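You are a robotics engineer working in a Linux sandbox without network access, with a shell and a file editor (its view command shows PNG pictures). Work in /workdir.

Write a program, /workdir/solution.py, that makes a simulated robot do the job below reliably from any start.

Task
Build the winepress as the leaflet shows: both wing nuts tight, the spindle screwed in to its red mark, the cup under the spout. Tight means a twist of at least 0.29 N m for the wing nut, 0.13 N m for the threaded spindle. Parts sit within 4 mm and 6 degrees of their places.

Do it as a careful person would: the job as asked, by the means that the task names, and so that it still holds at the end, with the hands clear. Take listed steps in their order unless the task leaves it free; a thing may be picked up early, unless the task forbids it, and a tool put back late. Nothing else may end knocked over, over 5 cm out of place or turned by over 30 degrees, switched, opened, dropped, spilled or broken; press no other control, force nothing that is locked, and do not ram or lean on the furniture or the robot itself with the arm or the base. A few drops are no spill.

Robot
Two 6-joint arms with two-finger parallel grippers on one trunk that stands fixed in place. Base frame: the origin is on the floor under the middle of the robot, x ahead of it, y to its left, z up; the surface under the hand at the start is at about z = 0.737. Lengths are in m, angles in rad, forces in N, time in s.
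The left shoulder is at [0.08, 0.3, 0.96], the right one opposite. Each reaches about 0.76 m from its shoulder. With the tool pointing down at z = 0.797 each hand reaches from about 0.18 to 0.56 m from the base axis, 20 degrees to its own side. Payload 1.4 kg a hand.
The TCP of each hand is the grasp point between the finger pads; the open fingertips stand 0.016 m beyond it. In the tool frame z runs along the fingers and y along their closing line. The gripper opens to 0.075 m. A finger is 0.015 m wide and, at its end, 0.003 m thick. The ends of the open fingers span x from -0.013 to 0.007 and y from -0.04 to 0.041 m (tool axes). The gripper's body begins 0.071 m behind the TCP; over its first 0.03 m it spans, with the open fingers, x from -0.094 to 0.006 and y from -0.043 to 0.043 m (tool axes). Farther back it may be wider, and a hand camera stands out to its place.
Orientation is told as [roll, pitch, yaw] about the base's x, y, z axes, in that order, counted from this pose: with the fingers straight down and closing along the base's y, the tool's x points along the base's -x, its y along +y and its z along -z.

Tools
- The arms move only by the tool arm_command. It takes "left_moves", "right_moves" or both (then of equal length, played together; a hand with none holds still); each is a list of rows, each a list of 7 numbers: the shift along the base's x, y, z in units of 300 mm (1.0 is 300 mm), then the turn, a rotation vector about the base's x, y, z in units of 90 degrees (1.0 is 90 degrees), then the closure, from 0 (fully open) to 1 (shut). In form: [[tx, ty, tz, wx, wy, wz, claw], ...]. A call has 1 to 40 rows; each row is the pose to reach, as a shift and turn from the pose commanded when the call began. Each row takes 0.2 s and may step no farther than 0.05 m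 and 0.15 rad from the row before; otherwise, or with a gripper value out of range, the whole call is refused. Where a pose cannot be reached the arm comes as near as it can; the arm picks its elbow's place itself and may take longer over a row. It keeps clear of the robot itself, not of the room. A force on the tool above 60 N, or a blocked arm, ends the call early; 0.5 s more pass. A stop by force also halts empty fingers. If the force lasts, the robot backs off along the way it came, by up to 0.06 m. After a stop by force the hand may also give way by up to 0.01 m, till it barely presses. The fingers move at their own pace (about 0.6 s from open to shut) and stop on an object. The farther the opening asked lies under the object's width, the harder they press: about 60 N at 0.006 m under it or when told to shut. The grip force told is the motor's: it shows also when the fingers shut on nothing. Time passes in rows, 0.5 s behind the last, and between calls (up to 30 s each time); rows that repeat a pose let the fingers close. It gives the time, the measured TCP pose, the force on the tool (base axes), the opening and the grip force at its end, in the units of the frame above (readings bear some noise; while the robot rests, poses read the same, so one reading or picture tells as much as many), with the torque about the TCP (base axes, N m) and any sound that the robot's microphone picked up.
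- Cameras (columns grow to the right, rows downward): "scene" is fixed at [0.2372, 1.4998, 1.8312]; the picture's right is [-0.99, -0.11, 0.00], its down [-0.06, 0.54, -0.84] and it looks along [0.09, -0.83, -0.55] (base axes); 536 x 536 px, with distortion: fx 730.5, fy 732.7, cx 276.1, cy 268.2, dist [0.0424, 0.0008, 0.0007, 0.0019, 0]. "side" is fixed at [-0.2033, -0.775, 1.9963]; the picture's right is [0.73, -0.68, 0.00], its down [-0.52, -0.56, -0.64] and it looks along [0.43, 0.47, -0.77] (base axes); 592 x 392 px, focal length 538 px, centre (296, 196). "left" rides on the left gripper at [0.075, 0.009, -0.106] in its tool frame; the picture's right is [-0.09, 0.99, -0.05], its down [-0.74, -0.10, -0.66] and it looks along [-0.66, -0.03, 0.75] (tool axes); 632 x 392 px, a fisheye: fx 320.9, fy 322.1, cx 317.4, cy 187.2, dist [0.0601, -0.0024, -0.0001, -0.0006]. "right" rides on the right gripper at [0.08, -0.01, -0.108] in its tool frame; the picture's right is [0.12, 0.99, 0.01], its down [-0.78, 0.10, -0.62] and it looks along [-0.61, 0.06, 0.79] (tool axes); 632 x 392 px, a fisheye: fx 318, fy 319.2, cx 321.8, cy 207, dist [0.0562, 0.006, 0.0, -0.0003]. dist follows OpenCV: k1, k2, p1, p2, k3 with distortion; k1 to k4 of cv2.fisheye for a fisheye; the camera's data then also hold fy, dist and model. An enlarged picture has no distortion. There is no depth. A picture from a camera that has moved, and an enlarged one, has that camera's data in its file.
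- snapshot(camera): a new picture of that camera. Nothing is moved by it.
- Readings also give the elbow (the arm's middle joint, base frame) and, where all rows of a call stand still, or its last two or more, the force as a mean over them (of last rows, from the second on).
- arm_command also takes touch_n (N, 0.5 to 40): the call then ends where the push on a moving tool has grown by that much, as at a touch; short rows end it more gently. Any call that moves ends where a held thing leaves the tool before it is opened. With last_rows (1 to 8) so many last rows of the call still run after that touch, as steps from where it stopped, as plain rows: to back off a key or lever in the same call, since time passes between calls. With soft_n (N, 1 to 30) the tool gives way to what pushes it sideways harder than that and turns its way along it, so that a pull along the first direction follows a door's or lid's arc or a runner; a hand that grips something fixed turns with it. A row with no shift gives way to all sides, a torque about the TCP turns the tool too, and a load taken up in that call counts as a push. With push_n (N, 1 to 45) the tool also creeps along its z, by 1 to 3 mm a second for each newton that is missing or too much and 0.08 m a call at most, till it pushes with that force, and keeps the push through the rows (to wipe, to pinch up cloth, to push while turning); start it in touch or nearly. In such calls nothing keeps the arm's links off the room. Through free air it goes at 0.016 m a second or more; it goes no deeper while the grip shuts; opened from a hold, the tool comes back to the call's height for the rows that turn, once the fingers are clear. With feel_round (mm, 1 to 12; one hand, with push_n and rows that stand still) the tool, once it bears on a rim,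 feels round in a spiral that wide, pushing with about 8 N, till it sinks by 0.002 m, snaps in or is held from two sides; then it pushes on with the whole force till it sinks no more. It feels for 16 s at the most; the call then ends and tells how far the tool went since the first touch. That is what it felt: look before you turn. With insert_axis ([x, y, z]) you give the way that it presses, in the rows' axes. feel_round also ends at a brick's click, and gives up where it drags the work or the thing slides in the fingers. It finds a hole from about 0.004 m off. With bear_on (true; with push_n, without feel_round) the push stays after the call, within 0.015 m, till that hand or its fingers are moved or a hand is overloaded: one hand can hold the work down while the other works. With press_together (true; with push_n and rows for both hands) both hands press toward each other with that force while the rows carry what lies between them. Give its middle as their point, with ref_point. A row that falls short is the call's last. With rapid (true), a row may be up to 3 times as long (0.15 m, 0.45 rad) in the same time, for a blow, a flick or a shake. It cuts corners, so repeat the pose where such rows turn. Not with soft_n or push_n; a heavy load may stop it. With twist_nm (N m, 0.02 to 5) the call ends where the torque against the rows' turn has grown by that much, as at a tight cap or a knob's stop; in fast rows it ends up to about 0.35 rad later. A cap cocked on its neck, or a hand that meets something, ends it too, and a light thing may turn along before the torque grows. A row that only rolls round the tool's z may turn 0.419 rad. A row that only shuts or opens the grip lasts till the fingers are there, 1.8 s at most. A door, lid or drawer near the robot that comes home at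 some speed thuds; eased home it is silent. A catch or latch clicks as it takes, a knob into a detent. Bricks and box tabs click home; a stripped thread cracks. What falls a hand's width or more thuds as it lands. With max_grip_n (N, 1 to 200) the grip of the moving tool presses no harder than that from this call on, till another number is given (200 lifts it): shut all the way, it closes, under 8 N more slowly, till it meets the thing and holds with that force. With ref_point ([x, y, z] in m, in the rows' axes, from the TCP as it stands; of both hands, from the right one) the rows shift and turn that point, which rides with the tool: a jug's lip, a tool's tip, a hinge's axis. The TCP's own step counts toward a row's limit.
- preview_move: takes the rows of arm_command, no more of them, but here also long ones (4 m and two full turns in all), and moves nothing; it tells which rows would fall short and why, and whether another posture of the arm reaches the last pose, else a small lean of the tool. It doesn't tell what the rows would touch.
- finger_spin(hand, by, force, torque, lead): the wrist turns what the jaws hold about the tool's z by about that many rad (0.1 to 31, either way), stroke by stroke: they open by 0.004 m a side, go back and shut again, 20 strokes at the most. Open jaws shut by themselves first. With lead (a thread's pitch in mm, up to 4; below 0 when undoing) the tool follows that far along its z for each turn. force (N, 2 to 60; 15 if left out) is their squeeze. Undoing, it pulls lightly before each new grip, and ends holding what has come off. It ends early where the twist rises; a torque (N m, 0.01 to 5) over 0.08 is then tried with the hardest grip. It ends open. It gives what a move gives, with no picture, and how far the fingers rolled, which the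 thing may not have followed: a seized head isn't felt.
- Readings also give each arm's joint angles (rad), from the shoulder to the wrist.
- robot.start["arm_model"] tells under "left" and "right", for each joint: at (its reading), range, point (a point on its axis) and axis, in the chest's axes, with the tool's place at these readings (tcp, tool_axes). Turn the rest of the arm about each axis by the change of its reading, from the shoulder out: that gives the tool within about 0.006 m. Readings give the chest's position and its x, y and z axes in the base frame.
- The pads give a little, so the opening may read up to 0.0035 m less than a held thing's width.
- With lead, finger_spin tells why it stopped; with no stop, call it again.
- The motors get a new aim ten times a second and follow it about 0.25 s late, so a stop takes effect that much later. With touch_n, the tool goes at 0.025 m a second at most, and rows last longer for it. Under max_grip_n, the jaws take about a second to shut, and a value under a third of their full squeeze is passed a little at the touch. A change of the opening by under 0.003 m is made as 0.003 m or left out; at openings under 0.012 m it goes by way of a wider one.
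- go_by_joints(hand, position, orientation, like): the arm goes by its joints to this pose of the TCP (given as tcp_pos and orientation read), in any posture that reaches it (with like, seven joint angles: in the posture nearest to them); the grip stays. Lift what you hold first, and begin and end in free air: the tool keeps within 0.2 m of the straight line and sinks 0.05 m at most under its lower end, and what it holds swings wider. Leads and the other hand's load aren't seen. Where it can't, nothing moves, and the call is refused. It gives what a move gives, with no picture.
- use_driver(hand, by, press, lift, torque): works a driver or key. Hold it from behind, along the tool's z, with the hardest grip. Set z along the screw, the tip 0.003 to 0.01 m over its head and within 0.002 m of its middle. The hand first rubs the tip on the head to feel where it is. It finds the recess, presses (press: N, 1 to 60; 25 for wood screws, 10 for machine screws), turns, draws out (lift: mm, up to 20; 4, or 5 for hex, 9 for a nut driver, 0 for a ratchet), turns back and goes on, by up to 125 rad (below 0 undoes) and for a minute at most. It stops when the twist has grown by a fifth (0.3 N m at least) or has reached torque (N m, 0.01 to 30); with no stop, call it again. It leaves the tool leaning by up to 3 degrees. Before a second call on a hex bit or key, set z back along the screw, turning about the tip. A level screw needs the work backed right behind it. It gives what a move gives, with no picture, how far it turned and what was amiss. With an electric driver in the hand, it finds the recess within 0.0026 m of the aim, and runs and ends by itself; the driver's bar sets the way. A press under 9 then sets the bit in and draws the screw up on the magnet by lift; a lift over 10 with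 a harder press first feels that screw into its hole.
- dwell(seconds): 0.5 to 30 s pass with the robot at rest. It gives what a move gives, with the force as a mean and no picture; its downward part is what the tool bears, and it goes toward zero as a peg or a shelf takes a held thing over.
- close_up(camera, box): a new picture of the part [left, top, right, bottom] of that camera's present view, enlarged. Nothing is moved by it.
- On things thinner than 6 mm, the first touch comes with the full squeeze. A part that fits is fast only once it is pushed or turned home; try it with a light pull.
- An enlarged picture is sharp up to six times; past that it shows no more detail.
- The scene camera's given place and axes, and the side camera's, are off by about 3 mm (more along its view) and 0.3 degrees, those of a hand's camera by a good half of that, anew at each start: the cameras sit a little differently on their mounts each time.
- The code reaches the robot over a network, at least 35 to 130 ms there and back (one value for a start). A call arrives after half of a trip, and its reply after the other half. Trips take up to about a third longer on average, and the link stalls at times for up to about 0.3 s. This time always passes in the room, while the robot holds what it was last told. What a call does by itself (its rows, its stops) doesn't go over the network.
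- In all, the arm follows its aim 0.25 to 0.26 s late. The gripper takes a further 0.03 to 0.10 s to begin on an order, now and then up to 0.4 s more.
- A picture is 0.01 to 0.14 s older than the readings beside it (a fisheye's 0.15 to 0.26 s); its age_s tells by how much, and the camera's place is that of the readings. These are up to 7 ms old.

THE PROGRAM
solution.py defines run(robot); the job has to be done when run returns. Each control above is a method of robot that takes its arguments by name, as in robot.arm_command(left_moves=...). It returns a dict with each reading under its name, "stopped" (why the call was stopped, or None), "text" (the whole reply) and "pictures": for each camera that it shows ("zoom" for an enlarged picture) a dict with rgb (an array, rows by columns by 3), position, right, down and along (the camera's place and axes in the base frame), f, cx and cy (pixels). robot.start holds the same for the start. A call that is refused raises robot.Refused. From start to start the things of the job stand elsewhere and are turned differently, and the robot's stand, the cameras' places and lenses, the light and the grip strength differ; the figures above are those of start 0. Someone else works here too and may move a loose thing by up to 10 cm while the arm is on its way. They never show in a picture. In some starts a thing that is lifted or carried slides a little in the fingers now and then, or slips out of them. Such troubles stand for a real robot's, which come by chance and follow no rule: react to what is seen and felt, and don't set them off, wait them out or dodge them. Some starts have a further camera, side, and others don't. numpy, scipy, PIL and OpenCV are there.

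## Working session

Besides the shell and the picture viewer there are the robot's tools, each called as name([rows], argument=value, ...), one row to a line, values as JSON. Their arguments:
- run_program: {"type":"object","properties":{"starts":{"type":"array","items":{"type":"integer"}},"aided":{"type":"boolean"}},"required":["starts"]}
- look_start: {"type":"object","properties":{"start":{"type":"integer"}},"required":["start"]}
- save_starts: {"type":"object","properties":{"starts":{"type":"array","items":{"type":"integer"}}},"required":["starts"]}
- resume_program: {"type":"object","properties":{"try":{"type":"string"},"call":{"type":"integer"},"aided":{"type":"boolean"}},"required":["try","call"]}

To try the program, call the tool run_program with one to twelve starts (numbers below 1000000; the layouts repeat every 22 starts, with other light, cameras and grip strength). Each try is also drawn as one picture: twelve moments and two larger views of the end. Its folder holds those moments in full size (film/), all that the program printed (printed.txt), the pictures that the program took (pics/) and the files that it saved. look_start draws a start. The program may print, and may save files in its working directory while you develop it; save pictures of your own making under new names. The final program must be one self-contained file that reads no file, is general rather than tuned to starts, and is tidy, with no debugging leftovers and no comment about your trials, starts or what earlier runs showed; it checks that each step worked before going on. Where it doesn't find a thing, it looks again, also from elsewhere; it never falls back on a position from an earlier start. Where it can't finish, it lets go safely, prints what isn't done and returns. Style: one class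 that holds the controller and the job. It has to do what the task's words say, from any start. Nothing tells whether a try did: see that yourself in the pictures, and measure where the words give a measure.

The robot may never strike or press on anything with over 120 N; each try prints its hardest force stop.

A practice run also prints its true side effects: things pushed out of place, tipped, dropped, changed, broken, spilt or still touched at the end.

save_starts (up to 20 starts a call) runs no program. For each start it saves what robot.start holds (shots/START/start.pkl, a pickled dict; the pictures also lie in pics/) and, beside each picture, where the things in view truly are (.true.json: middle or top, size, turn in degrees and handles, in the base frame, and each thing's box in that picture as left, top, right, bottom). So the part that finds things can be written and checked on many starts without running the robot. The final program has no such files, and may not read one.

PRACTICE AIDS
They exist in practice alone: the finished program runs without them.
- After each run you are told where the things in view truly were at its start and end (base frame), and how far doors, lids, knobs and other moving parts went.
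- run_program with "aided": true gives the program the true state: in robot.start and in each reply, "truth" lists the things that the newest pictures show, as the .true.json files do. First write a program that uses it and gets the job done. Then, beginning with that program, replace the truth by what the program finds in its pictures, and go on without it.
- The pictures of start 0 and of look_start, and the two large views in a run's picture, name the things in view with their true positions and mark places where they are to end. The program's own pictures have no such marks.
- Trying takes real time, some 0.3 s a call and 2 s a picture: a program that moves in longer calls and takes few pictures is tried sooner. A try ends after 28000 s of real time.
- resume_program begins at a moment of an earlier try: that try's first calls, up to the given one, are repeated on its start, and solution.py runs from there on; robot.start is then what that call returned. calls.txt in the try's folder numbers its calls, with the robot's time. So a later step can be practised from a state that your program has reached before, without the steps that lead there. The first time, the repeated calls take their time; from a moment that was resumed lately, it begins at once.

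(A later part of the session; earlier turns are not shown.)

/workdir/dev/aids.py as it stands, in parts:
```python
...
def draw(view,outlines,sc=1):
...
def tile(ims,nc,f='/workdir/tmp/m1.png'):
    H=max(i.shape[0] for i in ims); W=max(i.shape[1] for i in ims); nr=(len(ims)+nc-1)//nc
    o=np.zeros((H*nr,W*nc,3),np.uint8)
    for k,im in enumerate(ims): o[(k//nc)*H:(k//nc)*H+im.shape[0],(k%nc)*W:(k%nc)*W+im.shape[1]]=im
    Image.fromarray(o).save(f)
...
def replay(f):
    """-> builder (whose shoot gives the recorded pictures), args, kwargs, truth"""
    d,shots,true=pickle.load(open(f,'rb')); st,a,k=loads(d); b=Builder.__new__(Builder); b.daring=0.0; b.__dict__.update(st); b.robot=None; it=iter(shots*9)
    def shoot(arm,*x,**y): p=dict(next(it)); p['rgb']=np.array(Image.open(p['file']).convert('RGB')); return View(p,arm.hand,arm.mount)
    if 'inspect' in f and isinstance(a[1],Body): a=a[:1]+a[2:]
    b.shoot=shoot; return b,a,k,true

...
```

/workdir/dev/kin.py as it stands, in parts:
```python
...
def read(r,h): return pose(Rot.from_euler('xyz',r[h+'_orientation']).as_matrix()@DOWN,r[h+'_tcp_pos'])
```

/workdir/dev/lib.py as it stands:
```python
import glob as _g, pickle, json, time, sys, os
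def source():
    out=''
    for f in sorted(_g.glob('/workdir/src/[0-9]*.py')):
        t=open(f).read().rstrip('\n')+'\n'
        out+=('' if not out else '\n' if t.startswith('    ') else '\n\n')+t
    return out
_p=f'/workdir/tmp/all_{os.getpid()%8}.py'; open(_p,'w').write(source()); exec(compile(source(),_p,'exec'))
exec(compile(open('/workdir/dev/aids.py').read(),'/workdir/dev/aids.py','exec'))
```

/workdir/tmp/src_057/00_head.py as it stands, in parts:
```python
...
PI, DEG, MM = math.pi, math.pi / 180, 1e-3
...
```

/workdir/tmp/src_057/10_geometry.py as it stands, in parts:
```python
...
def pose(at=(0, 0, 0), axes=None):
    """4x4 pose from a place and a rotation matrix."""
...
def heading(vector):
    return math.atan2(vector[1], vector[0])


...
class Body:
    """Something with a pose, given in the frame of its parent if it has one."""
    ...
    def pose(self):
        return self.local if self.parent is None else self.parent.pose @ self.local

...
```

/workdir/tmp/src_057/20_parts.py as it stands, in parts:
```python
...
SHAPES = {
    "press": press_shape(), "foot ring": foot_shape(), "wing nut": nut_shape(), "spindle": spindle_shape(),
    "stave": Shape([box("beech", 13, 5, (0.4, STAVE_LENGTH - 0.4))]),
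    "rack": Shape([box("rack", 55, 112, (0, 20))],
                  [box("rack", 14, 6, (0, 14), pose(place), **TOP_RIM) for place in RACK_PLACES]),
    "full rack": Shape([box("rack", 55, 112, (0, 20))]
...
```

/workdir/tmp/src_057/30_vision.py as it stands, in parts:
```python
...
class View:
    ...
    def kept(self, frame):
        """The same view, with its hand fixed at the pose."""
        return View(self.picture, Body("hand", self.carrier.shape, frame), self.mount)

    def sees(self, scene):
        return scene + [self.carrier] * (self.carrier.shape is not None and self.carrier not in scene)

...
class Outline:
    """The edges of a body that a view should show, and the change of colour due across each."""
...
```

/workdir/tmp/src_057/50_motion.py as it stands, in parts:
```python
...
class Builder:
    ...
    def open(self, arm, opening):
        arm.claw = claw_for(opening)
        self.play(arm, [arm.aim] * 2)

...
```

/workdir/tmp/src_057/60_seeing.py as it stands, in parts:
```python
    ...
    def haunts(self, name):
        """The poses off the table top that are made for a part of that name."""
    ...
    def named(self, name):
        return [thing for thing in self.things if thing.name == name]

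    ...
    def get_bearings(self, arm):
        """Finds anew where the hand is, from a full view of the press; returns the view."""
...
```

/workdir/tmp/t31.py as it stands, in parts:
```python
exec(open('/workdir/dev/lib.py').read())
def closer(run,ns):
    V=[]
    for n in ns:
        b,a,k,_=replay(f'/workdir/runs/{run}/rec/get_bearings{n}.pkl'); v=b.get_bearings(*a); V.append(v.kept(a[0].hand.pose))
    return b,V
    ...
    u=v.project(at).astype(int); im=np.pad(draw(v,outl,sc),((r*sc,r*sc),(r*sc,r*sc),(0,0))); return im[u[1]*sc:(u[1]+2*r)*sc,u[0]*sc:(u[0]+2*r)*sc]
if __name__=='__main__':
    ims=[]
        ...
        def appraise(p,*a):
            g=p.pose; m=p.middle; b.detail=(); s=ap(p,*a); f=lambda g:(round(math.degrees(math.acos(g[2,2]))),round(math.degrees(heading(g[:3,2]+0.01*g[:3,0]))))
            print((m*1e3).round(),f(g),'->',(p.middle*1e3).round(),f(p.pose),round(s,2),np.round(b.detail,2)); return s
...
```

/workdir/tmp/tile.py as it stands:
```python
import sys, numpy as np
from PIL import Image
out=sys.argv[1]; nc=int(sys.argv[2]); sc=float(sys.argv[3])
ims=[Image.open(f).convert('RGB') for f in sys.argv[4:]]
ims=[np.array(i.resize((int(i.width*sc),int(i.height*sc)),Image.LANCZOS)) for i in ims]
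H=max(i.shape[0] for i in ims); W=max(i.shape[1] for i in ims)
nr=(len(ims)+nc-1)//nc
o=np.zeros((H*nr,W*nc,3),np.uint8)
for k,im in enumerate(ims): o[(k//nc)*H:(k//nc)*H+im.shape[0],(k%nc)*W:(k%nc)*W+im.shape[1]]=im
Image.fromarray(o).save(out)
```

```bash
cd /workdir; grep -v "^   leg" runs/057_start146/log.txt | grep -n "Trying\|DONE\|stave [01]\.\|rack" | cut -c1-330 | head -60
```

```text
2:full rack 1.48 0 [0.438, 0.229, 0.775]; 56 leaflet 1.49 0 [0.886, 0.192, 0.865]; foot ring 1.36 1.0 [0.742, -0.318, 0.744]; top ring 1.54 0 [0.657, 0.095, 0.743]; beam 1.4 0 [0.382, -0.404, 0.747]; plate 1.41 0 [0.631, 0.298, 0.764]; block 1.61 0 [0.316, -0.513, 0.753]; wing nut 1.38 0 [0.296, -0.253, 0.742]; wing nut 1.39 0.2
26:plan stave 1.3 right 90 48 0; -;
27:  look71 r[3.0 -1.7 0.6|0.4 0.5 -0.4] stav[-0.1 -0.1 -0.0|1.0 0.1 -0.0] rack[-2.1 3.1 0.1|-0.1 0.2 0.1] 59/60
28:  look73 r[1.0 -0.1 0.0|0.1 0.2 0.0] stav[0.0 -0.1 -0.2|0.7 -0.1 -0.3] rack[0.1 0.2 0.0|0.2 0.1 -0.1] 64/60
45:plan stave 1.3 right 0 58 0; -;
46:  look106 r[3.6 0.8 1.8|-0.2 0.3 -0.6] stav[-0.0 0.1 -0.0|0.2 0.0 0.0] rack[-0.1 -1.9 0.1|-0.1 0.1 -0.0] 71/57
47:  look108 r[0.8 -0.1 0.9|0.1 -0.1 0.0] stav[-0.0 0.0 -0.1|-0.0 0.1 0.5] rack[0.4 0.2 0.1|0.0 0.1 0.0] 71/60
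66:plan stave 1.5 right 0 32 0; -;
86:  look181 r[3.3 -0.1 0.2|0.1 0.5 0.1] stav[0.3 0.0 0.2|-0.0 0.3 -0.1] rack[1.5 -0.8 0.1|0.1 0.1 -0.9] 66/64
87:  look183 r[4.8 1.2 1.1|-0.1 0.1 0.1] stav[0.0 0.0 0.0|0.0 0.0 0.0] rack[5.2 2.2 0.2|-0.4 0.1 1.3] 12/33 29/29 28/26
88:Trying to set stave 3: the stave is not where it was.
90:59 66 66 52 top ring 1.57 0 [0.657, 0.095, 0.743]; beam 1.44 0 [0.382, -0.402, 0.747]; plate 1.43 0 [0.631, 0.298, 0.764]; block 1.6 0 [0.316, -0.511, 0.753]; stave 1.14 1.05 [0.388, 0.186, 0.748]; wing nut 1.39 0 [0.296, -0.252, 0.742]; wing nut 1.31 0.0 [0.392, -0.251, 0.742]; spindle 1.16 0.0 [0.603, -0.351, 0.743]; cup 1.
91:  look213 r[1.1 -0.8 -0.2|0.3 0.4 0.1] stav[-0.1 -0.1 -0.0|0.1 0.1 0.1] rack[-3.8 -3.3 -0.1|0.4 0.0 -1.4] 61/60
92:  look215 r[1.3 -0.4 -0.3|0.1 0.2 0.1] stav[0.1 -0.1 0.2|0.4 0.1 0.0] rack[-1.5 1.4 0.0|0.2 -0.0 -0.9] 66/52 29/44 51/51
111:  look247 r[3.2 0.9 1.5|-0.4 0.4 -0.5] stav[-0.0 -0.1 -0.2|-0.0 -0.4 0.2] rack[-1.7 0.5 0.1|-0.1 -0.2 1.4] 75/60
112:  look249 r[0.3 -0.1 0.4|-0.0 -0.0 -0.1] stav[0.0 -0.1 -0.2|0.1 -0.1 0.2] rack[-0.1 0.3 0.0|-0.1 0.1 -0.0] 71/54 71/53 71/54
128:  look278 l[0.7 -1.5 -0.4|0.2 -0.2 0.0] stav[0.0 1.5 -0.1|2.5 -0.2 -3.7] rack[0.3 -2.3 -0.6|0.0 -0.4 0.3] 39/57 41/57 46/57
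129:  look280 l[-0.3 0.3 0.7|0.1 -0.1 -0.1] stav[0.0 0.0 -0.4|-1.9 -0.1 -1.6] rack[1.4 -0.2 -0.1|-0.1 -0.2 -0.3] 42/52 45/52 45/46
154:plan stave 1.2 left 0 64 0; -;
155:  look326 l[-1.0 -1.4 0.1|0.3 -0.3 -0.2] stav[0.0 -0.0 -0.0|-0.1 0.3 -0.3] rack[0.3 1.8 -0.0|0.1 0.2 -1.4] 70/59
156:  look328 l[-0.4 -0.3 -0.1|0.0 0.0 -0.0] stav[0.0 0.0 -0.0|0.4 -0.1 0.1] rack[0.4 -0.3 -0.1|-0.0 -0.2 0.2] 57/55 58/55 60/55
178:plan stave 1.3 left 0 58 0; -;
179:  look370 l[-1.1 -0.7 0.2|0.1 -0.2 -0.4] stav[0.0 -0.1 0.2|-0.2 0.0 -0.8] rack[-0.2 0.8 0.0|0.0 0.1 -0.4] 62/54 61/53 64/53
180:  look372 l[0.3 -1.9 0.0|0.1 0.0 -0.1] stav[-0.0 0.3 -0.6|-0.1 1.0 -2.4] rack[1.2 -1.5 0.1|0.0 0.0 0.4] 67/48 70/48 72/49
215:plan stave 1.2 left 0 53 0; -;
216:  look446 l[-1.9 -1.1 -0.2|0.3 -0.3 -0.2] stav[-0.0 0.1 -0.0|0.1 0.0 -0.1] rack[-1.1 2.8 -0.0|-0.0 -0.1 -1.0] 67/56
217:  look448 l[0.7 0.1 -0.1|-0.1 0.1 0.0] stav[-0.0 -0.2 -0.2|0.2 0.2 -0.1] rack[-0.2 0.3 -0.0|0.0 0.1 -0.2] 55/56
236:plan stave 1.5 left 0 58 0; -;
237:  look486 l[-0.8 -1.2 0.2|0.3 -0.2 -0.3] stav[-0.0 -0.1 -0.1|0.2 0.4 0.1] rack[0.3 -0.5 0.0|-0.0 0.0 -0.1] 60/56
238:  look488 l[-0.1 -0.3 0.6|-0.0 0.1 -0.1] stav[-0.1 -0.7 -0.1|-0.1 0.1 -2.1] rack[1.5 -1.3 0.0|-0.0 0.1 -0.2] 58/54 61/55 63/55
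258:plan stave 1.0 right 0 38 0; -;
267:Trying to set stave 9: the stave has turned in the fingers.
270:17 rack 1.52 0 [0.434, 0.203, 0.745]; 69 64 59 67 62 66 58 65 56 top ring 1.55 0 [0.657, 0.095, 0.743]; beam 1.42 0 [0.381, -0.403, 0.747]; plate 1.44 0 [0.63, 0.297, 0.764]; block 1.6 0 [0.315, -0.512, 0.753]; stave 1.41 0 [0.506, -0.278, 0.772]; wing nut 1.35 0 [0.296, -0.253, 0.742]; wing nut 1.31 0.0 [0.392, -0.251, 0.74
271:stave 1.53 0 [0.507, -0.278, 0.771]; plan stave 0.9 right 0 43 0; -;
290:Trying to set stave 10: no stave is found.
292:63 72 64 60 68 58 58 62 55 54 56 top ring 1.55 0 [0.657, 0.096, 0.743]; beam 1.42 0 [0.382, -0.403, 0.747]; plate 1.47 0 [0.63, 0.299, 0.764]; block 1.61 0 [0.316, -0.512, 0.753]; stave 0.89 0.72 [0.442, -0.394, 0.748]; wing nut 1.39 1.23 [0.392, -0.252, 0.742]; wing nut 1.38 0.0 [0.296, -0.253, 0.742]; spindle 1.26 0.0 [0.6
293:Trying to set stave 10: the stave is not seen from nearby.
295:63 66 62 56 67 61 61 54 61 55 54 top ring 1.55 0 [0.657, 0.095, 0.743]; beam 1.43 0 [0.382, -0.403, 0.747]; plate 1.45 0 [0.629, 0.298, 0.764]; block 1.59 0 [0.316, -0.512, 0.753]; stave 0.91 0.68 [0.417, -0.238, 0.74]; wing nut 1.39 0.0 [0.296, -0.253, 0.742]; wing nut 1.24 0.58 [0.388, -0.252, 0.752]; spindle 1.25 0.0 [0.6
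296:Trying to set stave 10: the stave is not seen from nearby.
298:65 64 64 61 65 59 61 59 60 54 61 top ring 1.55 0 [0.657, 0.095, 0.743]; beam 1.4 0 [0.382, -0.402, 0.747]; plate 1.43 0 [0.63, 0.298, 0.764]; block 1.6 0 [0.316, -0.511, 0.753]; stave 0.71 0.75 [0.418, -0.239, 0.74]; wing nut 1.51 0 [0.296, -0.252, 0.742]; wing nut 1.24 0.37 [0.387, -0.252, 0.752]; spindle 1.24 0.0 [0.604, -
299:Trying to set stave 10: the stave is not seen from nearby.
301:64 64 63 51 65 61 59 58 57 56 56 top ring 1.56 0 [0.657, 0.095, 0.743]; beam 1.43 0 [0.382, -0.403, 0.747]; plate 1.43 0 [0.629, 0.298, 0.764]; block 1.6 0 [0.316, -0.512, 0.753]; stave 0.83 0.65 [0.317, -0.37, 0.755]; wing nut 1.41 0 [0.296, -0.253, 0.742]; wing nut 1.31 0.2 [0.392, -0.252, 0.742]; spindle 1.17 0.4 [0.606, 
302:stave 0.88 0.69 [0.324, -0.378, 0.748]; plan stave -; -;
303:Trying to set stave 10: no way to take the stave to its place.
305:64 67 62 49 66 60 64 54 56 54 52 top ring 1.56 0 [0.657, 0.095, 0.743]; beam 1.41 0 [0.381, -0.403, 0.747]; plate 1.45 0 [0.63, 0.297, 0.764]; block 1.61 0 [0.316, -0.512, 0.753]; stave 0.48 0.63 [0.418, -0.24, 0.74]; wing nut 1.41 0 [0.296, -0.253, 0.742]; wing nut 1.25 0.69 [0.388, -0.252, 0.752]; spindle 1.21 0.0 [0.603, 
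306:Trying to set stave 10: the stave is not seen from nearby.
308:64 69 66 60 68 62 63 59 57 54 53 top ring 1.55 0 [0.656, 0.096, 0.743]; beam 1.39 0 [0.382, -0.403, 0.747]; plate 1.44 0 [0.629, 0.298, 0.764]; block 1.6 0 [0.316, -0.513, 0.753]; wing nut 1.38 0 [0.296, -0.253, 0.742]; wing nut 1.29 0.27 [0.393, -0.252, 0.742]; spindle 1.21 0.0 [0.604, -0.352, 0.743]; cup 1.29 0.18 [0.429, 
310:64 62 65 54 63 59 60 54 59 59 55 top ring 1.56 0 [0.657, 0.095, 0.743]; beam 1.42 0 [0.381, -0.402, 0.747]; plate 1.44 0 [0.63, 0.297, 0.764]; block 1.62 0 [0.315, -0.512, 0.753]; stave 0.82 0.77 [0.285, -0.257, 0.772]; wing nut 1.37 0.0 [0.393, -0.252, 0.742]; spindle 1.21 0.0 [0.606, -0.352, 0.743]; cup 1.31 0 [0.429, -0.3
311:stave 0.81 0.74 [0.309, -0.38, 0.754]; plan stave -; 4.6 right 110 0 0;
313:Trying to set stave 10: the stave is not where it was.
315:63 65 62 53 63 59 60 62 54 52 58 top ring 1.57 0 [0.657, 0.095, 0.743]; beam 1.42 0 [0.382, -0.403, 0.747]; plate 1.45 0 [0.63, 0.297, 0.764]; block 1.61 0 [0.316, -0.512, 0.753]; stave 0.83 0.7 [0.311, -0.386, 0.754]; wing nut 1.33 0 [0.392, -0.252, 0.742]; wing nut 1.27 0.43 [0.296, -0.252, 0.742]; spindle 1.21 0.0 [0.604,
316:stave 0.62 0.63 [0.31, -0.388, 0.754]; plan stave -; 4.9 right 110 0 0;
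322:stave 1.0 0.74 [0.522, -0.467, 0.74]; plan stave -; 4.5 right 70 46 0;
325:Trying to set stave 10: the stave is not where it was.
327:62 67 63 53 65 61 64 55 59 54 56 top ring 1.55 0 [0.656, 0.095, 0.743]; beam 1.5 0.0 [0.541, -0.399, 0.747]; plate 1.46 0 [0.629, 0.298, 0.764]; block 1.61 0 [0.317, -0.512, 0.753]; stave 0.82 0.77 [0.394, -0.242, 0.74]; wing nut 1.39 0.0 [0.296, -0.253, 0.742]; wing nut 1.25 0.45 [0.382, -0.262, 0.752]; spindle 1.03 0.57 [0
328:stave 0.8 0.54 [0.383, -0.201, 0.753]; plan stave 2.8 right 90 78 0; -;
330:Trying to set stave 10: the stave is not where it was.
332:63 60 65 50 65 60 62 53 57 53 61 top ring 1.56 0 [0.657, 0.096, 0.743]; beam 1.42 0 [0.542, -0.4, 0.747]; plate 1.44 0 [0.629, 0.298, 0.764]; block 1.6 0 [0.316, -0.512, 0.753]; stave 0.79 0.77 [0.384, -0.236, 0.74]; wing nut 1.31 0 [0.296, -0.252, 0.742]; wing nut 1.26 0.42 [0.381, -0.262, 0.752]; spindle 1.04 0.61 [0.604, 
333:Trying to set stave 10: the stave is not seen from nearby.
335:65 65 63 53 69 63 62 58 58 55 50 top ring 1.56 0 [0.657, 0.095, 0.743]; beam 1.5 0 [0.542, -0.399, 0.747]; plate 1.46 0 [0.629, 0.298, 0.764]; block 1.61 0 [0.316, -0.512, 0.753]; stave 0.77 0.63 [0.381, -0.235, 0.748]; wing nut 1.4 0 [0.296, -0.253, 0.742]; wing nut 0.81 0.3 [0.384, -0.263, 0.742]; spindle 1.08 0.54 [0.605,
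```

```bash
cd /workdir; cat dev/aids.py | head -120; ls runs/057_start146 | grep -v look | head -60 | tr '\n' ' '; grep -v "^   leg" runs/057_start146/log.txt | sed -n 80,112p | cut -c1-220
```

```text
import pickle, json, time, sys, os, glob as _g
from PIL import Image
np.set_printoptions(precision=2,suppress=True,linewidth=170)
def draw(view,outlines,sc=1):
    im=cv2.resize(view.picture['rgb'],None,fx=sc,fy=sc,interpolation=cv2.INTER_CUBIC)
    for o in outlines:
        if o.view is not view or not len(o): continue
        uv=(view.project(o.body.point(o.local))+0.5)*sc-0.5
        for k,u in enumerate(uv):
            c=(255,255,0) if o.match is None else ((0,255,255) if o.match[k]>0.4 else (255,0,255))
            if np.abs(u).max()<9000: cv2.circle(im,(int(u[0]*16),int(u[1]*16)),6,c,-1,cv2.LINE_AA,4)
    return im
def tile(ims,nc,f='/workdir/tmp/m1.png'):
    H=max(i.shape[0] for i in ims); W=max(i.shape[1] for i in ims); nr=(len(ims)+nc-1)//nc
    o=np.zeros((H*nr,W*nc,3),np.uint8)
    for k,im in enumerate(ims): o[(k//nc)*H:(k//nc)*H+im.shape[0],(k%nc)*W:(k%nc)*W+im.shape[1]]=im
    Image.fromarray(o).save(f)
def truth(i):
    seen={}
    for f in _g.glob(f'/workdir/shots/{i}/pics/*.true.json'):
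        for t in json.load(open(f))['things']: seen[(t['name'],tuple(t['centre']))]=t
    return list(seen.values())
def tw(t): return np.r_[t[:3]/MM,t[3:]/DEG].round(1)
Builder.note=lambda s,*a,**k: print(*a,flush=True,**k)
class Fake:
    def __init__(s,start): s.start=start
def survey_of(i):
    log=pickle.load(open(sorted(_g.glob(f'/workdir/runs/00[89]_start{i}/survey.pkl'))[-1],'rb'))
    b=Builder(Fake(log['start'])); A={a.name:a for a in b.arms}
    return b,[(A[n],View(p,Body('h',gripper_shape(4),read),A[n].mount)) for n,read,p in log['shots']],log
def true_scale(i):
    t={x['name']:x for x in truth(i)}
    return t['cross beam']['size'][0]/0.216, t['slotted foot ring']['foot_top_z'][0]
NAMES={'slotted foot ring':'foot ring','beech stave':'stave','grooved top ring':'top ring','pressing plate':'plate','cross beam':'beam','juice cup':'cup','wing nut':'wing nut'}
def true_world(i):
    sc,z=true_scale(i); out=[]
    for t in truth(i):
        n=NAMES[t['name']]
        if n!='wing nut': out.append(Body(n,SHAPES[n],pose((*t['centre'][:2],z+(n=='stave')*0.006*sc))@turn(z=t['yaw']*DEG),scale=sc*MM))
    return out
import io
class _P(pickle.Pickler):
    def persistent_id(s,o):
        if isinstance(o,Shape):
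            return next((('S',n) for n,x in SHAPES.items() if x is o),None)
        if isinstance(o,type) and o.__name__ in('Body','Arm','Shape','Solid','View','Grasp','Outline','Plan'): return ('C',o.__name__)
class _U(pickle.Unpickler):
    def persistent_load(s,k): return SHAPES[k[1]] if k[0]=='S' else globals()[k[1]]
def dumps(o): f=io.BytesIO(); _P(f).dump(o); return f.getvalue()
def loads(d): return _U(io.BytesIO(d)).load()
def dump(b): return dumps({k:v for k,v in b.__dict__.items() if k!='robot'})
def restore(f,robot=None,cls=None):
    cls=cls or Builder; b=cls.__new__(cls); b.__dict__.update(loads(pickle.load(open(f,'rb')))); b.robot=robot
    for k,v in dict(misses=[],surveys=1,mishaps=collections.Counter(),tight=[],daring=0.0).items(): b.__dict__.setdefault(k,v)
    for a in b.arms:
        a.__dict__.pop("socket",None); a.__dict__.setdefault("squeeze",0); a.limits[4]=(-1.35,1.35)
        if a.aim.ndim==2:
            a.aim=a.inverse(a.aim); a.lead=np.zeros(6); a.droop=np.array([0,-6,22,-21,0,0])*1e-3; a.command=a.forward(a.aim-a.droop)
    return b
def why(b,arm,T,opening,ignore=()):
    q=arm.solve(T); B=arm.balls(q,opening); w=np.clip(0.15*norm(B[:,:3]-T[:3,3],axis=1),0.004,0.02); g=b.gaps(B,ignore); k=np.argmin(g/w)
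    body=min([x for x in b.scene+[b.trunk] if x not in ignore],key=lambda x:x.distance(B[k:k+1,:3])[0])
    return f"slack {arm.slack(q):.2f} gap {g[k]*1e3:.1f}/{w[k]*1e3:.0f} ball {(carry(inv(T),B[k,:3])*1e3).round()} {body.name}"
class _P(pickle.Pickler):
    def persistent_id(s,o):
        if isinstance(o,Shape): return next((('S',n) for n,x in SHAPES.items() if x is o),None)
        if isinstance(o,type) and o.__name__ in('Body','Arm','Shape','Solid','View','Grip','Outline'): return ('C',o.__name__)
class Counting:
    """dev proxy: counts calls"""
    def __init__(s,robot,n=0): s.r=robot; s.n=n; s.start=robot.start; s.Refused=robot.Refused; s.last=robot.start
    def __getattr__(s,k):
        f=getattr(s.r,k)
        def g(**a):
            s.n+=1; r=f(**a)
            if 'clock' in r: s.last=r
            odd=[l.replace('; the commanded pose is now the measured one','; =m') for l in r['text'].split('\n') if l and not l.startswith(('stops so far','clock','left_','right_','chest','left joints','right joints'))]
            if odd and k not in('snapshot','close_up'): print(f'  [{s.n}',*odd,end=']\n')
            return r
        return g
def mark(b,label):
    pickle.dump(dump(b),open(f'cp_{b.robot.n}.pkl','wb')); print(f'## {label}: call {b.robot.n} t={b.robot.last.get("clock")}',flush=True)
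def begin(robot,cp=None):
    if not cp: return Builder(Counting(robot))
    run,n=cp; return restore(_g.glob(f'/workdir/runs/{run}*/cp_{n}.pkl')[0],Counting(robot,n))
_look=Builder.look
QUIET=False
def _look2(s,views,doubts,marks=(),reach=0.005,sure=0.45):
    h0=[a.hand.pose for a in s.arms]; p0=[p.local for p in doubts]
    r=_look(s,views,doubts,marks,reach,sure); n=getattr(s.robot,'n',0); o=s.__dict__.pop('outlines')
    if not QUIET: print(f'  look{n}',*[f'{a.name[0]}{tw(offset(h,a.hand.pose))}' for a,h in zip(s.arms,h0) if views[0].carrier is a.hand],*[f'{p.name[:4]}{tw(offset(q,p.local))}' for p,q in zip(doubts,p0)],*['%d/%d'%t for t in s.tries])
    tile([draw(v,o) for v in views],len(views),f'look{n}.jpg')
    return r
Builder.look=_look2
def tw(t): return '['+' '.join(f'{x:.1f}' for x in t[:3]/MM)+'|'+' '.join(f'{x:.1f}' for x in t[3:]/DEG)+']'
def pic(run,n):
    f=_g.glob(f'/workdir/runs/{run}*/pics/{n:03d}_*.png')[0]; p=json.load(open(f[:-3]+'json')); p['rgb']=np.array(Image.open(f).convert('RGB')); return p
def cp(run,n): return restore(_g.glob(f'/workdir/runs/{run}*/cp_{n}.pkl')[0])
def plot(series,W=1250,H=130,lim=None,label=''):
    im=np.full((H,W,3),255,np.uint8); lo,hi=lim or (min(np.min(s) for s in series),max(np.max(s) for s in series))
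    Y=lambda y:(H-4-(np.asarray(y)-lo)/(hi-lo+1e-9)*(H-8)); cv2.line(im,(0,int(Y(0))),(W,int(Y(0))),(200,200,200)); im[-1]=0
    for s,c in zip(series,((0,0,0),(255,0,0),(0,150,0),(0,0,255),(200,150,0))):
        P=np.c_[np.linspace(3,W-3,len(s)),Y(s)]; cv2.polylines(im,[(P*16).astype(np.int32)],False,c,1,cv2.LINE_AA,4)
    cv2.putText(im,f'{label} {lo:.1f}..{hi:.1f}',(2,10),0,0.35,(0,0,0)); return im
def resync(b,n):
    b.robot.n=n
    for a in b.arms:
        a.update(b.robot.start); a.aim=a.joints; a.command=a.forward(a.aim+a.lead-a.droop)
def topview(b,extra=(),px=420):
    X,Y=np.meshgrid(np.linspace(.95,.15,int(.8*px)),np.linspace(.65,-.7,int(1.35*px)),indexing='ij'); P=np.c_[X.ravel(),Y.ravel(),0*X.ravel()+.75]; e=np.array([.5,0,20.])
    d,c,n=cast(b.scene+[b.trunk]+list(extra),e,unit(P-e)); C=np.array([x or (255,255,255) for x in COLOURS.values()],np.uint8)
    return C[c].reshape(*X.shape,3)
def who(b,arm,q,only=None):
    load = None if arm.held is None else arm.held.skin(arm.held.local)
    B=arm.balls(q,arm.opening,load); bodies=only or [x for x in b.scene+[b.trunk] if x is not arm.held]
    G=np.array([x.distance(B[:,:3],0.2)-B[:,3] for x in bodies]); i,k=np.unravel_index(G.argmin(),G.shape)
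    return f'{G.min()*1e3:.0f} ball{k}{(B[k]*1e3).round().astype(int).tolist()} {bodies[i].name} other {b.other(arm).apart(B)*1e3-40:.0f}'
class _P(pickle.Pickler):
    def persistent_id(s,o):
        if isinstance(o,Shape): return next((('S',n) for n,x in SHAPES.items() if x is o),None)
        if isinstance(o,View): return ('V',{k:v for k,v in o.picture.items() if k!='rgb'},o.picture['rgb'].shape,o.carrier,o.mount)
calls.txt cp_100.pkl cp_176.pkl cp_183.pkl cp_241.pkl cp_26.pkl cp_274.pkl cp_321.pkl cp_365.pkl cp_441.pkl cp_481.pkl cp_552.pkl cp_622.pkl cp_652.pkl cp_66.pkl cp_682.pkl cp_713.pkl cp_743.pkl cp_774.pkl cp_800.pkl cp_833.pkl cp_891.pkl cp_926.pkl cp_957.pkl cp_987.pkl film film.png log.txt pics printed.txt rec solution.py seat [0.3 0.1 0.0|0.3 -0.1 0.0]
seat [0.3 0.1 0.0|0.3 -0.1 0.0]
  look176 r[0.5 -0.2 0.5|0.2 0.2 0.1] stav[0.2 -0.6 0.4|-0.4 -0.2 0.5] 74/60
seat [-0.3 -0.1 0.3|-0.1 -0.1 -0.0]
## set stave 2 real 396: call 176 t=256.7
plan stave 3.7 right 90 70 8; 4.9 left 0 32 0;
  look181 r[3.3 -0.1 0.2|0.1 0.5 0.1] stav[0.3 0.0 0.2|-0.0 0.3 -0.1] rack[1.5 -0.8 0.1|0.1 0.1 -0.9] 66/64
  look183 r[4.8 1.2 1.1|-0.1 0.1 0.1] stav[0.0 0.0 0.0|0.0 0.0 0.0] rack[5.2 2.2 0.2|-0.4 0.1 1.3] 12/33 29/29 28/26
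Trying to set stave 3: the stave is not where it was.
## FAIL: call 183 t=275.6
59 66 66 52 top ring 1.57 0 [0.657, 0.095, 0.743]; beam 1.44 0 [0.382, -0.402, 0.747]; plate 1.43 0 [0.631, 0.298, 0.764]; block 1.6 0 [0.316, -0.511, 0.753]; stave 1.14 1.05 [0.388, 0.186, 0.748]; wing nut 1.39 0 [0.296
  look213 r[1.1 -0.8 -0.2|0.3 0.4 0.1] stav[-0.1 -0.1 -0.0|0.1 0.1 0.1] rack[-3.8 -3.3 -0.1|0.4 0.0 -1.4] 61/60
  look215 r[1.3 -0.4 -0.3|0.1 0.2 0.1] stav[0.1 -0.1 0.2|0.4 0.1 0.0] rack[-1.5 1.4 0.0|0.2 -0.0 -0.9] 66/52 29/44 51/51
closed 24.3 25.5 [0.7 0.5 -1.4|-0.0 0.2 0.1]
  look219 r[0.0 0.0 0.0|0.0 0.0 0.0] stav[-0.7 0.4 -0.2|0.6 1.0 -1.1] 68/68
in hand [0.3 -0.1 -1.1|0.7 -0.6 1.3]
  look225 r[-2.4 1.8 -1.3|-0.2 -0.2 -0.3] stav[-0.0 -1.2 0.1|-1.3 -0.3 2.2] foot[0.3 -0.1 -0.0|-0.0 0.0 -0.0] 72/57
line up [2.4 -0.8 -14.4|1.0 0.5 -2.8]
  look229 r[-0.5 -1.2 0.0|0.2 -0.2 -0.0] stav[0.0 -0.5 -0.2|-0.4 0.0 0.3] foot[0.1 -0.0 0.0|-0.0 0.0 0.1] 67/55
line up [-2.0 -0.4 -0.4|0.0 0.0 0.1]
  look233 r[1.2 0.4 -0.0|-0.1 0.1 -0.0] stav[-0.1 0.4 0.2|0.2 0.1 0.1] foot[-0.1 0.0 0.0|-0.0 0.0 0.0] 68/54
line up [0.3 0.5 0.9|0.1 -0.3 -0.2]
seek [-0.5 -0.3 -7.4|0.0 0.2 0.2] [-0.5  0.7  0.9]
  look237 r[-1.3 0.4 -0.0|-0.0 -0.2 -0.0] stav[-0.0 -0.2 -0.1|0.1 0.1 -0.2] 66/54
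seat [-0.4 0.2 4.7|0.2 0.3 -0.0]
seat [-0.4 0.2 4.7|0.2 0.3 -0.0]
  look241 r[0.1 0.9 0.5|-0.1 -0.1 -0.0] stav[0.4 -0.4 0.2|-0.7 -0.5 -0.2] 65/54
seat [0.0 -0.2 0.2|-0.5 -0.2 -0.0]
## set stave 3 real 574: call 241 t=390.1
plan stave 3.3 right 0 70 0; -;
travel: no free way for the right arm
  look247 r[3.2 0.9 1.5|-0.4 0.4 -0.5] stav[-0.0 -0.1 -0.2|-0.0 -0.4 0.2] rack[-1.7 0.5 0.1|-0.1 -0.2 1.4] 75/60
  look249 r[0.3 -0.1 0.4|-0.0 -0.0 -0.1] stav[0.0 -0.1 -0.2|0.1 -0.1 0.2] rack[-0.1 0.3 0.0|-0.1 0.1 -0.0] 71/54 71/53 71/54
```

```bash
cd /workdir; sed -n 120,200p dev/aids.py; ls runs/057_start146/rec | tr '\n' ' ' | cut -c1-3000; ls runs/057_start146/film
```

```text
        if isinstance(o,View): return ('V',{k:v for k,v in o.picture.items() if k!='rgb'},o.picture['rgb'].shape,o.carrier,o.mount)
        if isinstance(o,type) and o.__name__ in('Body','Arm','Shape','Solid','View','Grip','Outline','Move'): return ('C',o.__name__)
class _U(pickle.Unpickler):
    def persistent_load(s,k):
        if k[0]=='V':
            p=dict(k[1]); p['rgb']=np.array(Image.open(p['file']).convert('RGB')) if 'file' in p else np.zeros(k[2],np.uint8); return View(p,k[3],k[4])
        return SHAPES.get(k[1]) if k[0]=='S' else globals()[k[1]]
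_ga=Counting.__getattr__
def _ga2(s,k):
    g=_ga(s,k)
    def h(**a):
        r=g(**a)
        for p in (r.get('pictures') or {}).values():
            os.makedirs('rec',exist_ok=True); p['file']=os.path.abspath(f'rec/p{s.n}.png'); cv2.imwrite(p['file'],p['rgb'][...,::-1],[cv2.IMWRITE_PNG_COMPRESSION,1])
        if r.get('pictures') and r.get('truth'): s.__dict__['true']=r['truth']
        return r
    return h
Counting.__getattr__=_ga2
def recorded(name):
    f=getattr(Builder,name)
    def g(s,*a,**k):
        if not isinstance(s.robot,Counting): return f(s,*a,**k)
        n0=s.robot.n; d=dumps(({k:v for k,v in s.__dict__.items() if k!='robot'},a,k)); shots=[]; sh=Builder.shoot
        def shoot(*x,**y): v=sh(s,*x,**y); shots.append({k:v for k,v in v.picture.items() if k!='rgb'}); return v
        s.shoot=shoot
        try: return f(s,*a,**k)
        finally:
            del s.shoot; os.makedirs('rec',exist_ok=True); pickle.dump((d,shots,s.robot.__dict__.get('true')),open(f'rec/{name}{s.robot.n}.pkl','wb'))
    setattr(Builder,name,g)
for _n in ('inspect','sight','get_bearings'): recorded(_n)
def replay(f):
    """-> builder (whose shoot gives the recorded pictures), args, kwargs, truth"""
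    d,shots,true=pickle.load(open(f,'rb')); st,a,k=loads(d); b=Builder.__new__(Builder); b.daring=0.0; b.__dict__.update(st); b.robot=None; it=iter(shots*9)
    def shoot(arm,*x,**y): p=dict(next(it)); p['rgb']=np.array(Image.open(p['file']).convert('RGB')); return View(p,arm.hand,arm.mount)
    if 'inspect' in f and isinstance(a[1],Body): a=a[:1]+a[2:]
    b.shoot=shoot; return b,a,k,true

def rezero(b):
    for a in b.arms: a.droop=np.array([0,-5,18,-18,0,0])*1e-3; a.aim=a.joints; a.command=a.forward(a.aim+a.lead-a.droop)
def views_of(i):
    d,V=pickle.load(open(f'/workdir/state/views{i}.pkl','rb')); b=Builder.__new__(Builder); b.__dict__.update(loads(d)); b.robot=None
    return b,[View(p,Body('hand',gripper_shape(4),l),m) for p,l,m in V]
def chartpic(c,layer=1):
    M=np.linalg.inv(np.array([[1,0.4,0.12],[-1,0.4,0.12],[0,-0.8,0.12]])); im=np.clip(np.exp((c.tones[layer]+TONES[PAINT['green']])@M)-10,0,255)
    return (im*(0.45+0.55*(c.open&(c.known[0,...,0]>.3)))[...,None]).astype(np.uint8)[::-1,::-1].copy()
get_bearings117.pkl get_bearings189.pkl get_bearings191.pkl get_bearings193.pkl get_bearings195.pkl get_bearings197.pkl get_bearings200.pkl get_bearings202.pkl get_bearings204.pkl get_bearings206.pkl get_bearings208.pkl get_bearings223.pkl get_bearings258.pkl get_bearings289.pkl get_bearings381.pkl get_bearings40.pkl get_bearings497.pkl get_bearings548.pkl get_bearings566.pkl get_bearings568.pkl get_bearings570.pkl get_bearings572.pkl get_bearings574.pkl get_bearings577.pkl get_bearings579.pkl get_bearings581.pkl get_bearings583.pkl get_bearings585.pkl get_bearings589.pkl get_bearings591.pkl get_bearings605.pkl get_bearings628.pkl get_bearings630.pkl get_bearings632.pkl get_bearings634.pkl get_bearings636.pkl get_bearings639.pkl get_bearings641.pkl get_bearings643.pkl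 get_bearings645.pkl get_bearings647.pkl get_bearings650.pkl get_bearings652.pkl get_bearings658.pkl get_bearings660.pkl get_bearings662.pkl get_bearings664.pkl get_bearings666.pkl get_bearings669.pkl get_bearings671.pkl get_bearings673.pkl get_bearings675.pkl get_bearings677.pkl get_bearings680.pkl get_bearings682.pkl get_bearings688.pkl get_bearings690.pkl get_bearings692.pkl get_bearings694.pkl get_bearings696.pkl get_bearings699.pkl get_bearings701.pkl get_bearings703.pkl get_bearings705.pkl get_bearings707.pkl get_bearings710.pkl get_bearings713.pkl get_bearings719.pkl get_bearings721.pkl get_bearings723.pkl get_bearings725.pkl get_bearings727.pkl get_bearings730.pkl get_bearings732.pkl get_bearings734.pkl get_bearings736.pkl get_bearings738.pkl get_bearings741.pkl get_bearings743.pkl get_bearings749.pkl get_bearings751.pkl get_bearings753.pkl get_bearings755.pkl get_bearings757.pkl get_bearings760.pkl get_bearings762.pkl get_bearings764.pkl get_bearings766.pkl get_bearings768.pkl get_bearings771.pkl get_bearings774.pkl get_bearings780.pkl get_bearings782.pkl get_bearings784.pkl get_bearings786.pkl get_bearings788.pkl get_bearings791.pkl get_bearings793.pkl get_bearings795.pkl get_bearings797.pkl get_bearings799.pkl get_bearings806.pkl get_bearings808.pkl get_bearings810.pkl get_bearings812.pkl get_bearings814.pkl get_bearings817.pkl get_bearings819.pkl get_bearings821.pkl get_bearings823.pkl get_bearings825.pkl get_bearings828.pkl get_bearings83.pkl get_bearings830.pkl get_bearings839.pkl get_bearings841.pkl get_bearings843.pkl get_bearings845.pkl get_bearings847.pkl get_bearings850.pkl get_bearings852.pkl get_bearings854.pkl get_bearings856.pkl get_bearings858.pkl get_bearings861.pkl get_bearings863.pkl get_bearings884.pkl get_bearings886.pkl get_bearings897.pkl get_bearings899.pkl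 get_bearings901.pkl get_bearings903.pkl get_bearings905.pkl get_bearings908.pkl get_bearings910.pkl get_bearings912.pkl get_bearings914.pkl get_bearings916.pkl get_bearings920.pkl get_bearings922.pkl get_bearings932.pkl get_bearings934.pkl get_bearings936.pkl get_bearings938.pkl get_bearings940.pkl get_bearings943.pkl get_bearings945.pkl get_bearings947.pkl get_bearings949.pkl get_bearings951.pkl ge
00_0s.png
01_36s.png
02_112s.png
03_162s.png
04_255s.png
05_392s.png
06_604s.png
07_827s.png
08_1064s.png
09_1310s.png
10_1658s.png
11_1883s.png
```

```bash
cd /workdir; python3 tmp/tile.py tmp/m1.png 2 1.0 runs/057_start146/look181.jpg runs/057_start146/look183.jpg runs/057_start146/look213.jpg runs/057_start146/look488.jpg
```

```text
(no output)
```

View /workdir/tmp/m1.png

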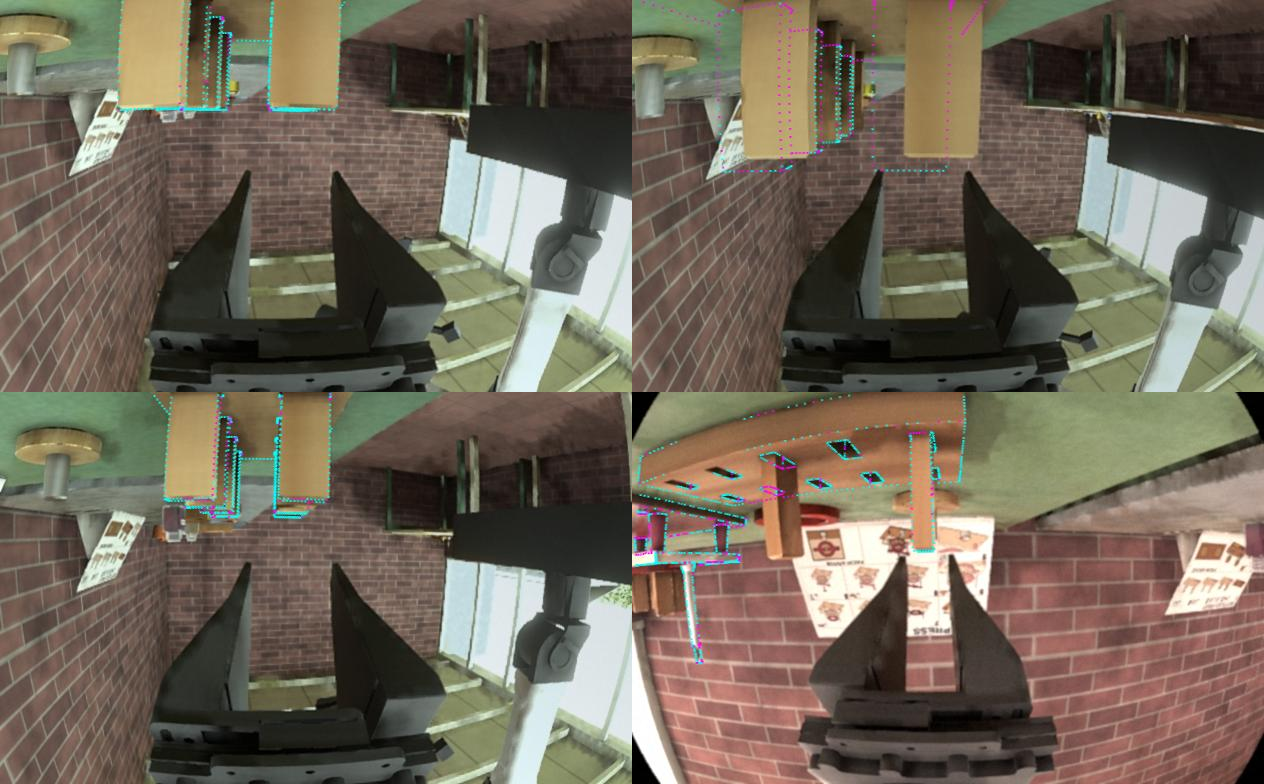

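```bash
cd /workdir; cat > tmp/t33.py <<'E'
exec(open('/workdir/dev/lib.py').read())
QUIET=True
def survey_views(run,ns):
    V=[]
    for n in ns:
        b,a,k,_=replay(f'/workdir/runs/{run}/rec/get_bearings{n}.pkl'); V.append(b.get_bearings(*a).kept(a[0].hand.pose))
    return b,V
if __name__=='__main__':
    b,V=survey_views('057_start146',(628,630,632,634,636,639,641,643,645,647))
    rack=b.named('rack')[0]; print(rack.at*1000,heading(rack.pose[:3,0])/DEG)
    ims=[]
    for v in V[:4]:
        o=[Outline(v,x,v.sees(b.scene)) for x in b.things if x.name in('rack','stave')]
        ims.append(draw(v,o))
    tile(ims,2)
    for g in b.haunts('stave')[:10]:
        p=Body('stave',SHAPES['stave'],g,scale=b.scale); b.detail=None; s=b.appraise(p,V,0.75); print((g[:3,3]*1000).round(),round(s,2),(p.middle*1000).round(),b.detail)
E
python3 tmp/t33.py | head -20
```

```text
[433.54 203.5  735.25] 0.39653342851452933
[405. 115. 741.] 0.0 [400. 131. 778.] None
[404. 159. 741.] 0.0 [406. 144. 778.] None
[404. 203. 741.] 0.0 [403. 196. 778.] None
[404. 247. 741.] 0.0 [407. 233. 778.] None
[403. 292. 741.] 0.0 [406. 280. 778.] None
[464. 115. 741.] 0.0 [449. 110. 777.] None
[463. 160. 741.] 0.0 [461. 174. 778.] None
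[463. 204. 741.] 0.0 [454. 193. 778.] None
[463. 248. 741.] 0.0 [452. 235. 778.] None
[462. 292. 741.] 0.0 [462. 281. 778.] None
```

View /workdir/tmp/m1.png

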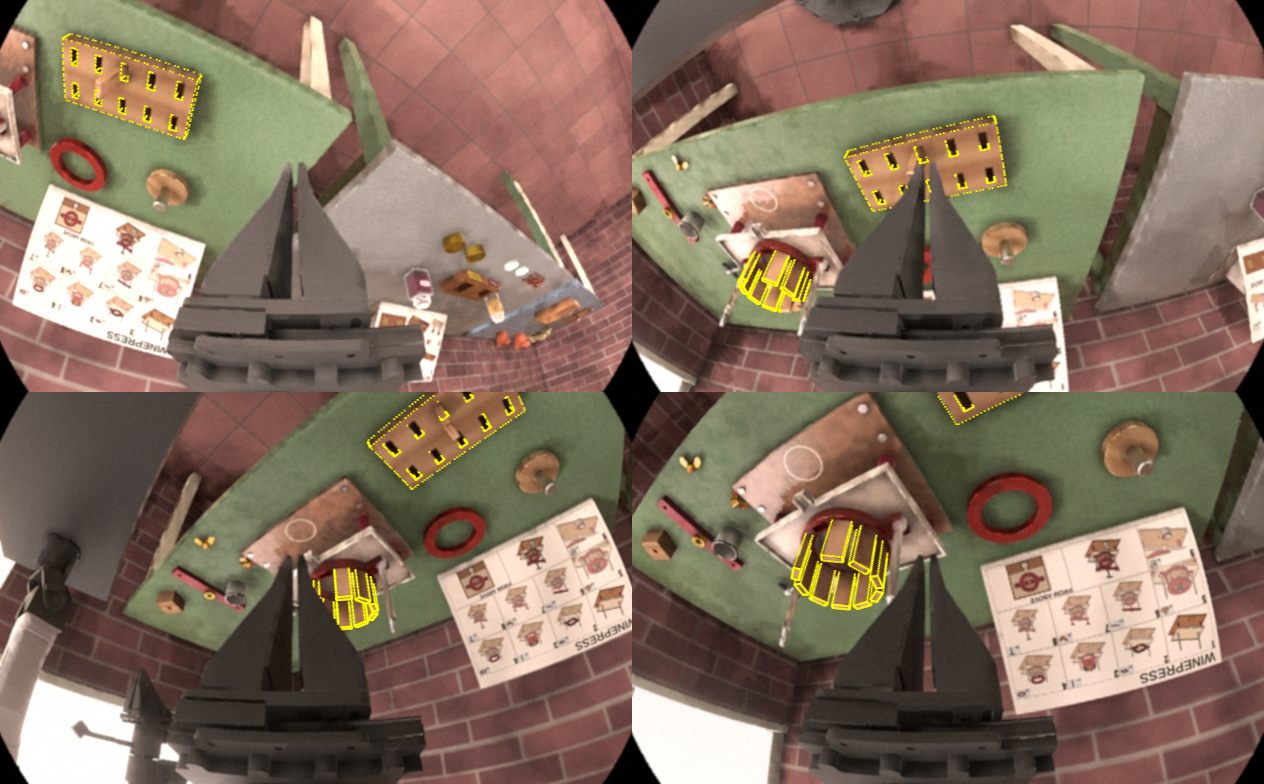

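```bash
cd /workdir; cat > tmp/t34.py <<'E'
__name__='x'; exec(open('/workdir/tmp/t33.py').read())
for ns in ((189,191,193,195,197,200,202,204,206,208),(628,630,632,634,636,639,641,643,645,647),(658,660,662,664,666,669,671,673,675,677),(688,690,692,694,696,699,701,703,705,707),(719,721,723,725,727,730,732,734,736,738),(749,751,753,755,757,760,762,764,766,768)):
    b,V=survey_views('057_start146',ns); out=[]
    b.things=[t for t in b.things if not(t.name=='stave' and t.parent is None)]
    for g in b.haunts('stave'):
        p=Body('stave',SHAPES['stave'],g,scale=b.scale); b.detail=(0,0,0); s=b.appraise(p,V,0.75,True); out.append(f'{s:.2f}'+(f'({b.detail[0]:.2f},{b.detail[1]:.2f})' if s>.6 else ''))
    print(*out)
E
python3 tmp/t34.py | head -20
```

```text
Traceback (most recent call last):
  File "/workdir/tmp/t34.py", line 1, in <module>
    __name__='x'; exec(open('/workdir/tmp/t33.py').read())
                  ~~~~^^^^^^^^^^^^^^^^^^^^^^^^^^^^^^^^^^^^
  File "<string>", line 1, in <module>
  File "<string>", line 8, in <module>
  File "/workdir/tmp/all_1.py", line 1241, in <module>
    @dataclasses.dataclass
     ^^^^^^^^^^^^^^^^^^^^^
AttributeError: 'NoneType' object has no attribute '__dict__'. Did you mean: '__dir__'?
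```

```bash
cd /workdir; cat >> dev/aids.py <<'E'
def survey_views(run,ns):
    V=[]
    for n in ns:
        b,a,k,_=replay(f'/workdir/runs/{run}/rec/get_bearings{n}.pkl'); V.append(b.get_bearings(*a).kept(a[0].hand.pose))
    return b,V
E
sed -i "1s/.*/exec(open('\/workdir\/dev\/lib.py').read())/" tmp/t34.py; python3 tmp/t34.py | head -20; cat tmp/t31.py; cat tmp/t32.py
```

```text
0.56 0.00 0.00 0.00 0.00 0.48 0.00 0.00 0.00 0.00 0.00 0.00 0.26 0.29 0.12 0.43 0.32 0.46 0.28 0.25
0.46 0.32 0.55 0.53 0.43 0.60 0.65(0.41,0.24) 0.56 0.49 0.49 0.00 0.00 0.00 0.00 0.00 0.00 0.00 0.00 0.00 0.30
0.50 0.29 0.52 0.36 0.62(0.25,0.36) 0.55 0.67(0.40,0.27) 0.54 0.49 0.57 0.00 0.00 0.00 0.00 0.00 0.00 0.00 0.00 0.00 0.33
0.52 0.37 0.57 0.44 0.41 0.60 0.64(0.43,0.23) 0.59 0.46 0.50 0.00 0.00 0.00 0.00 0.00 0.00 0.00 0.00 0.00 0.40
0.48 0.37 0.24 0.32 0.58 0.62(0.42,0.22) 0.61(0.39,0.23) 0.52 0.55 0.49 0.00 0.00 0.00 0.00 0.00 0.00 0.00 0.00 0.00 0.51
0.55 0.47 0.16 0.40 0.37 0.61(0.34,0.27) 0.62(0.39,0.23) 0.49 0.42 0.48 0.00 0.00 0.00 0.00 0.00 0.00 0.00 0.00 0.00 0.39
exec(open('/workdir/dev/lib.py').read())
def closer(run,ns):
    V=[]
    for n in ns:
        b,a,k,_=replay(f'/workdir/runs/{run}/rec/get_bearings{n}.pkl'); v=b.get_bearings(*a); V.append(v.kept(a[0].hand.pose))
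    return b,V
def crop(v,at,outl=[],r=40,sc=4):
    u=v.project(at).astype(int); im=np.pad(draw(v,outl,sc),((r*sc,r*sc),(r*sc,r*sc),(0,0))); return im[u[1]*sc:(u[1]+2*r)*sc,u[0]*sc:(u[0]+2*r)*sc]
if __name__=='__main__':
    ims=[]
    for ns in ((757,759),(1429,1431)):
        b,V=closer('057_start91',ns); at=np.array([.514,-.366,.746])
        part=min(b.named('wing nut'),key=lambda p:norm(p.middle-at)); b.things.remove(part)
        chart=b.chart(V); chart.range&=norm((chart.places-part.middle)[...,:2],axis=-1)<0.13
        ap=b.appraise
        def appraise(p,*a):
            g=p.pose; m=p.middle; b.detail=(); s=ap(p,*a); f=lambda g:(round(math.degrees(math.acos(g[2,2]))),round(math.degrees(heading(g[:3,2]+0.01*g[:3,0]))))
            print((m*1e3).round(),f(g),'->',(p.middle*1e3).round(),f(p.pose),round(s,2),np.round(b.detail,2)); return s
        b.appraise=appraise
        f=b.find('wing nut',V,chart,[part.pose],0.3); print()
        ims+=[crop(v,at,[Outline(v,f,b.scene)]) for v in V]
        u=V[0].project(at).astype(int); P=V[0].picture['rgb'][u[1]-20:u[1]+20,u[0]-25:u[0]+25].reshape(-1,3); print(P[np.argsort(P.sum(1))[[-1,-50,-100,-200,-300,1000]]].tolist())
    tile(ims,4,'/workdir/tmp/m3.png')
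exec(open('/workdir/tmp/t31.py').read().split("if __name__")[0])
ims=[]
for ns in ((757,759),(1429,1431)):
    b,V=closer('057_start91',ns); at=np.array([.514,-.366,.746])
    part=min(b.named('wing nut'),key=lambda p:norm(p.middle-at)); b.things.remove(part); R=[]
    for yaw in (-80,-65,-50):
      for roll in (-30,-15,0,15,30):
        g=pose([.512,-.362,b.table.at[2]])@turn(z=yaw*DEG)@next(rests('wing nut',b.scale))@turn(z=roll*DEG)
        p=Body('wing nut',SHAPES['wing nut'],g,scale=b.scale); W=[v.kept(v.carrier.pose) for v in V]
        o,_=fit([(v,p) for v in W],[p]+[v.carrier for v in W],[spread(4,15)]+[spread(1.5,.01)]*2,b.scene,0.006)
        R.append((matched(o),p,W,o))
    m,p,W,o=max(R,key=lambda r:r[0])
    print(round(m,2),[round(presence(v,p,b.scene),2) for v in W],((p.middle-[0,0,b.table.at[2]])*1e3).round(1),p.pose[2,:3],round(math.degrees(heading(p.pose[:3,2]))),'low',(p.skin(p.pose)[:,2].min()-b.table.at[2])*1e3)
    ims+=[crop(v,at,o) for v in W]
tile(ims,4,'/workdir/tmp/m4.png')
```

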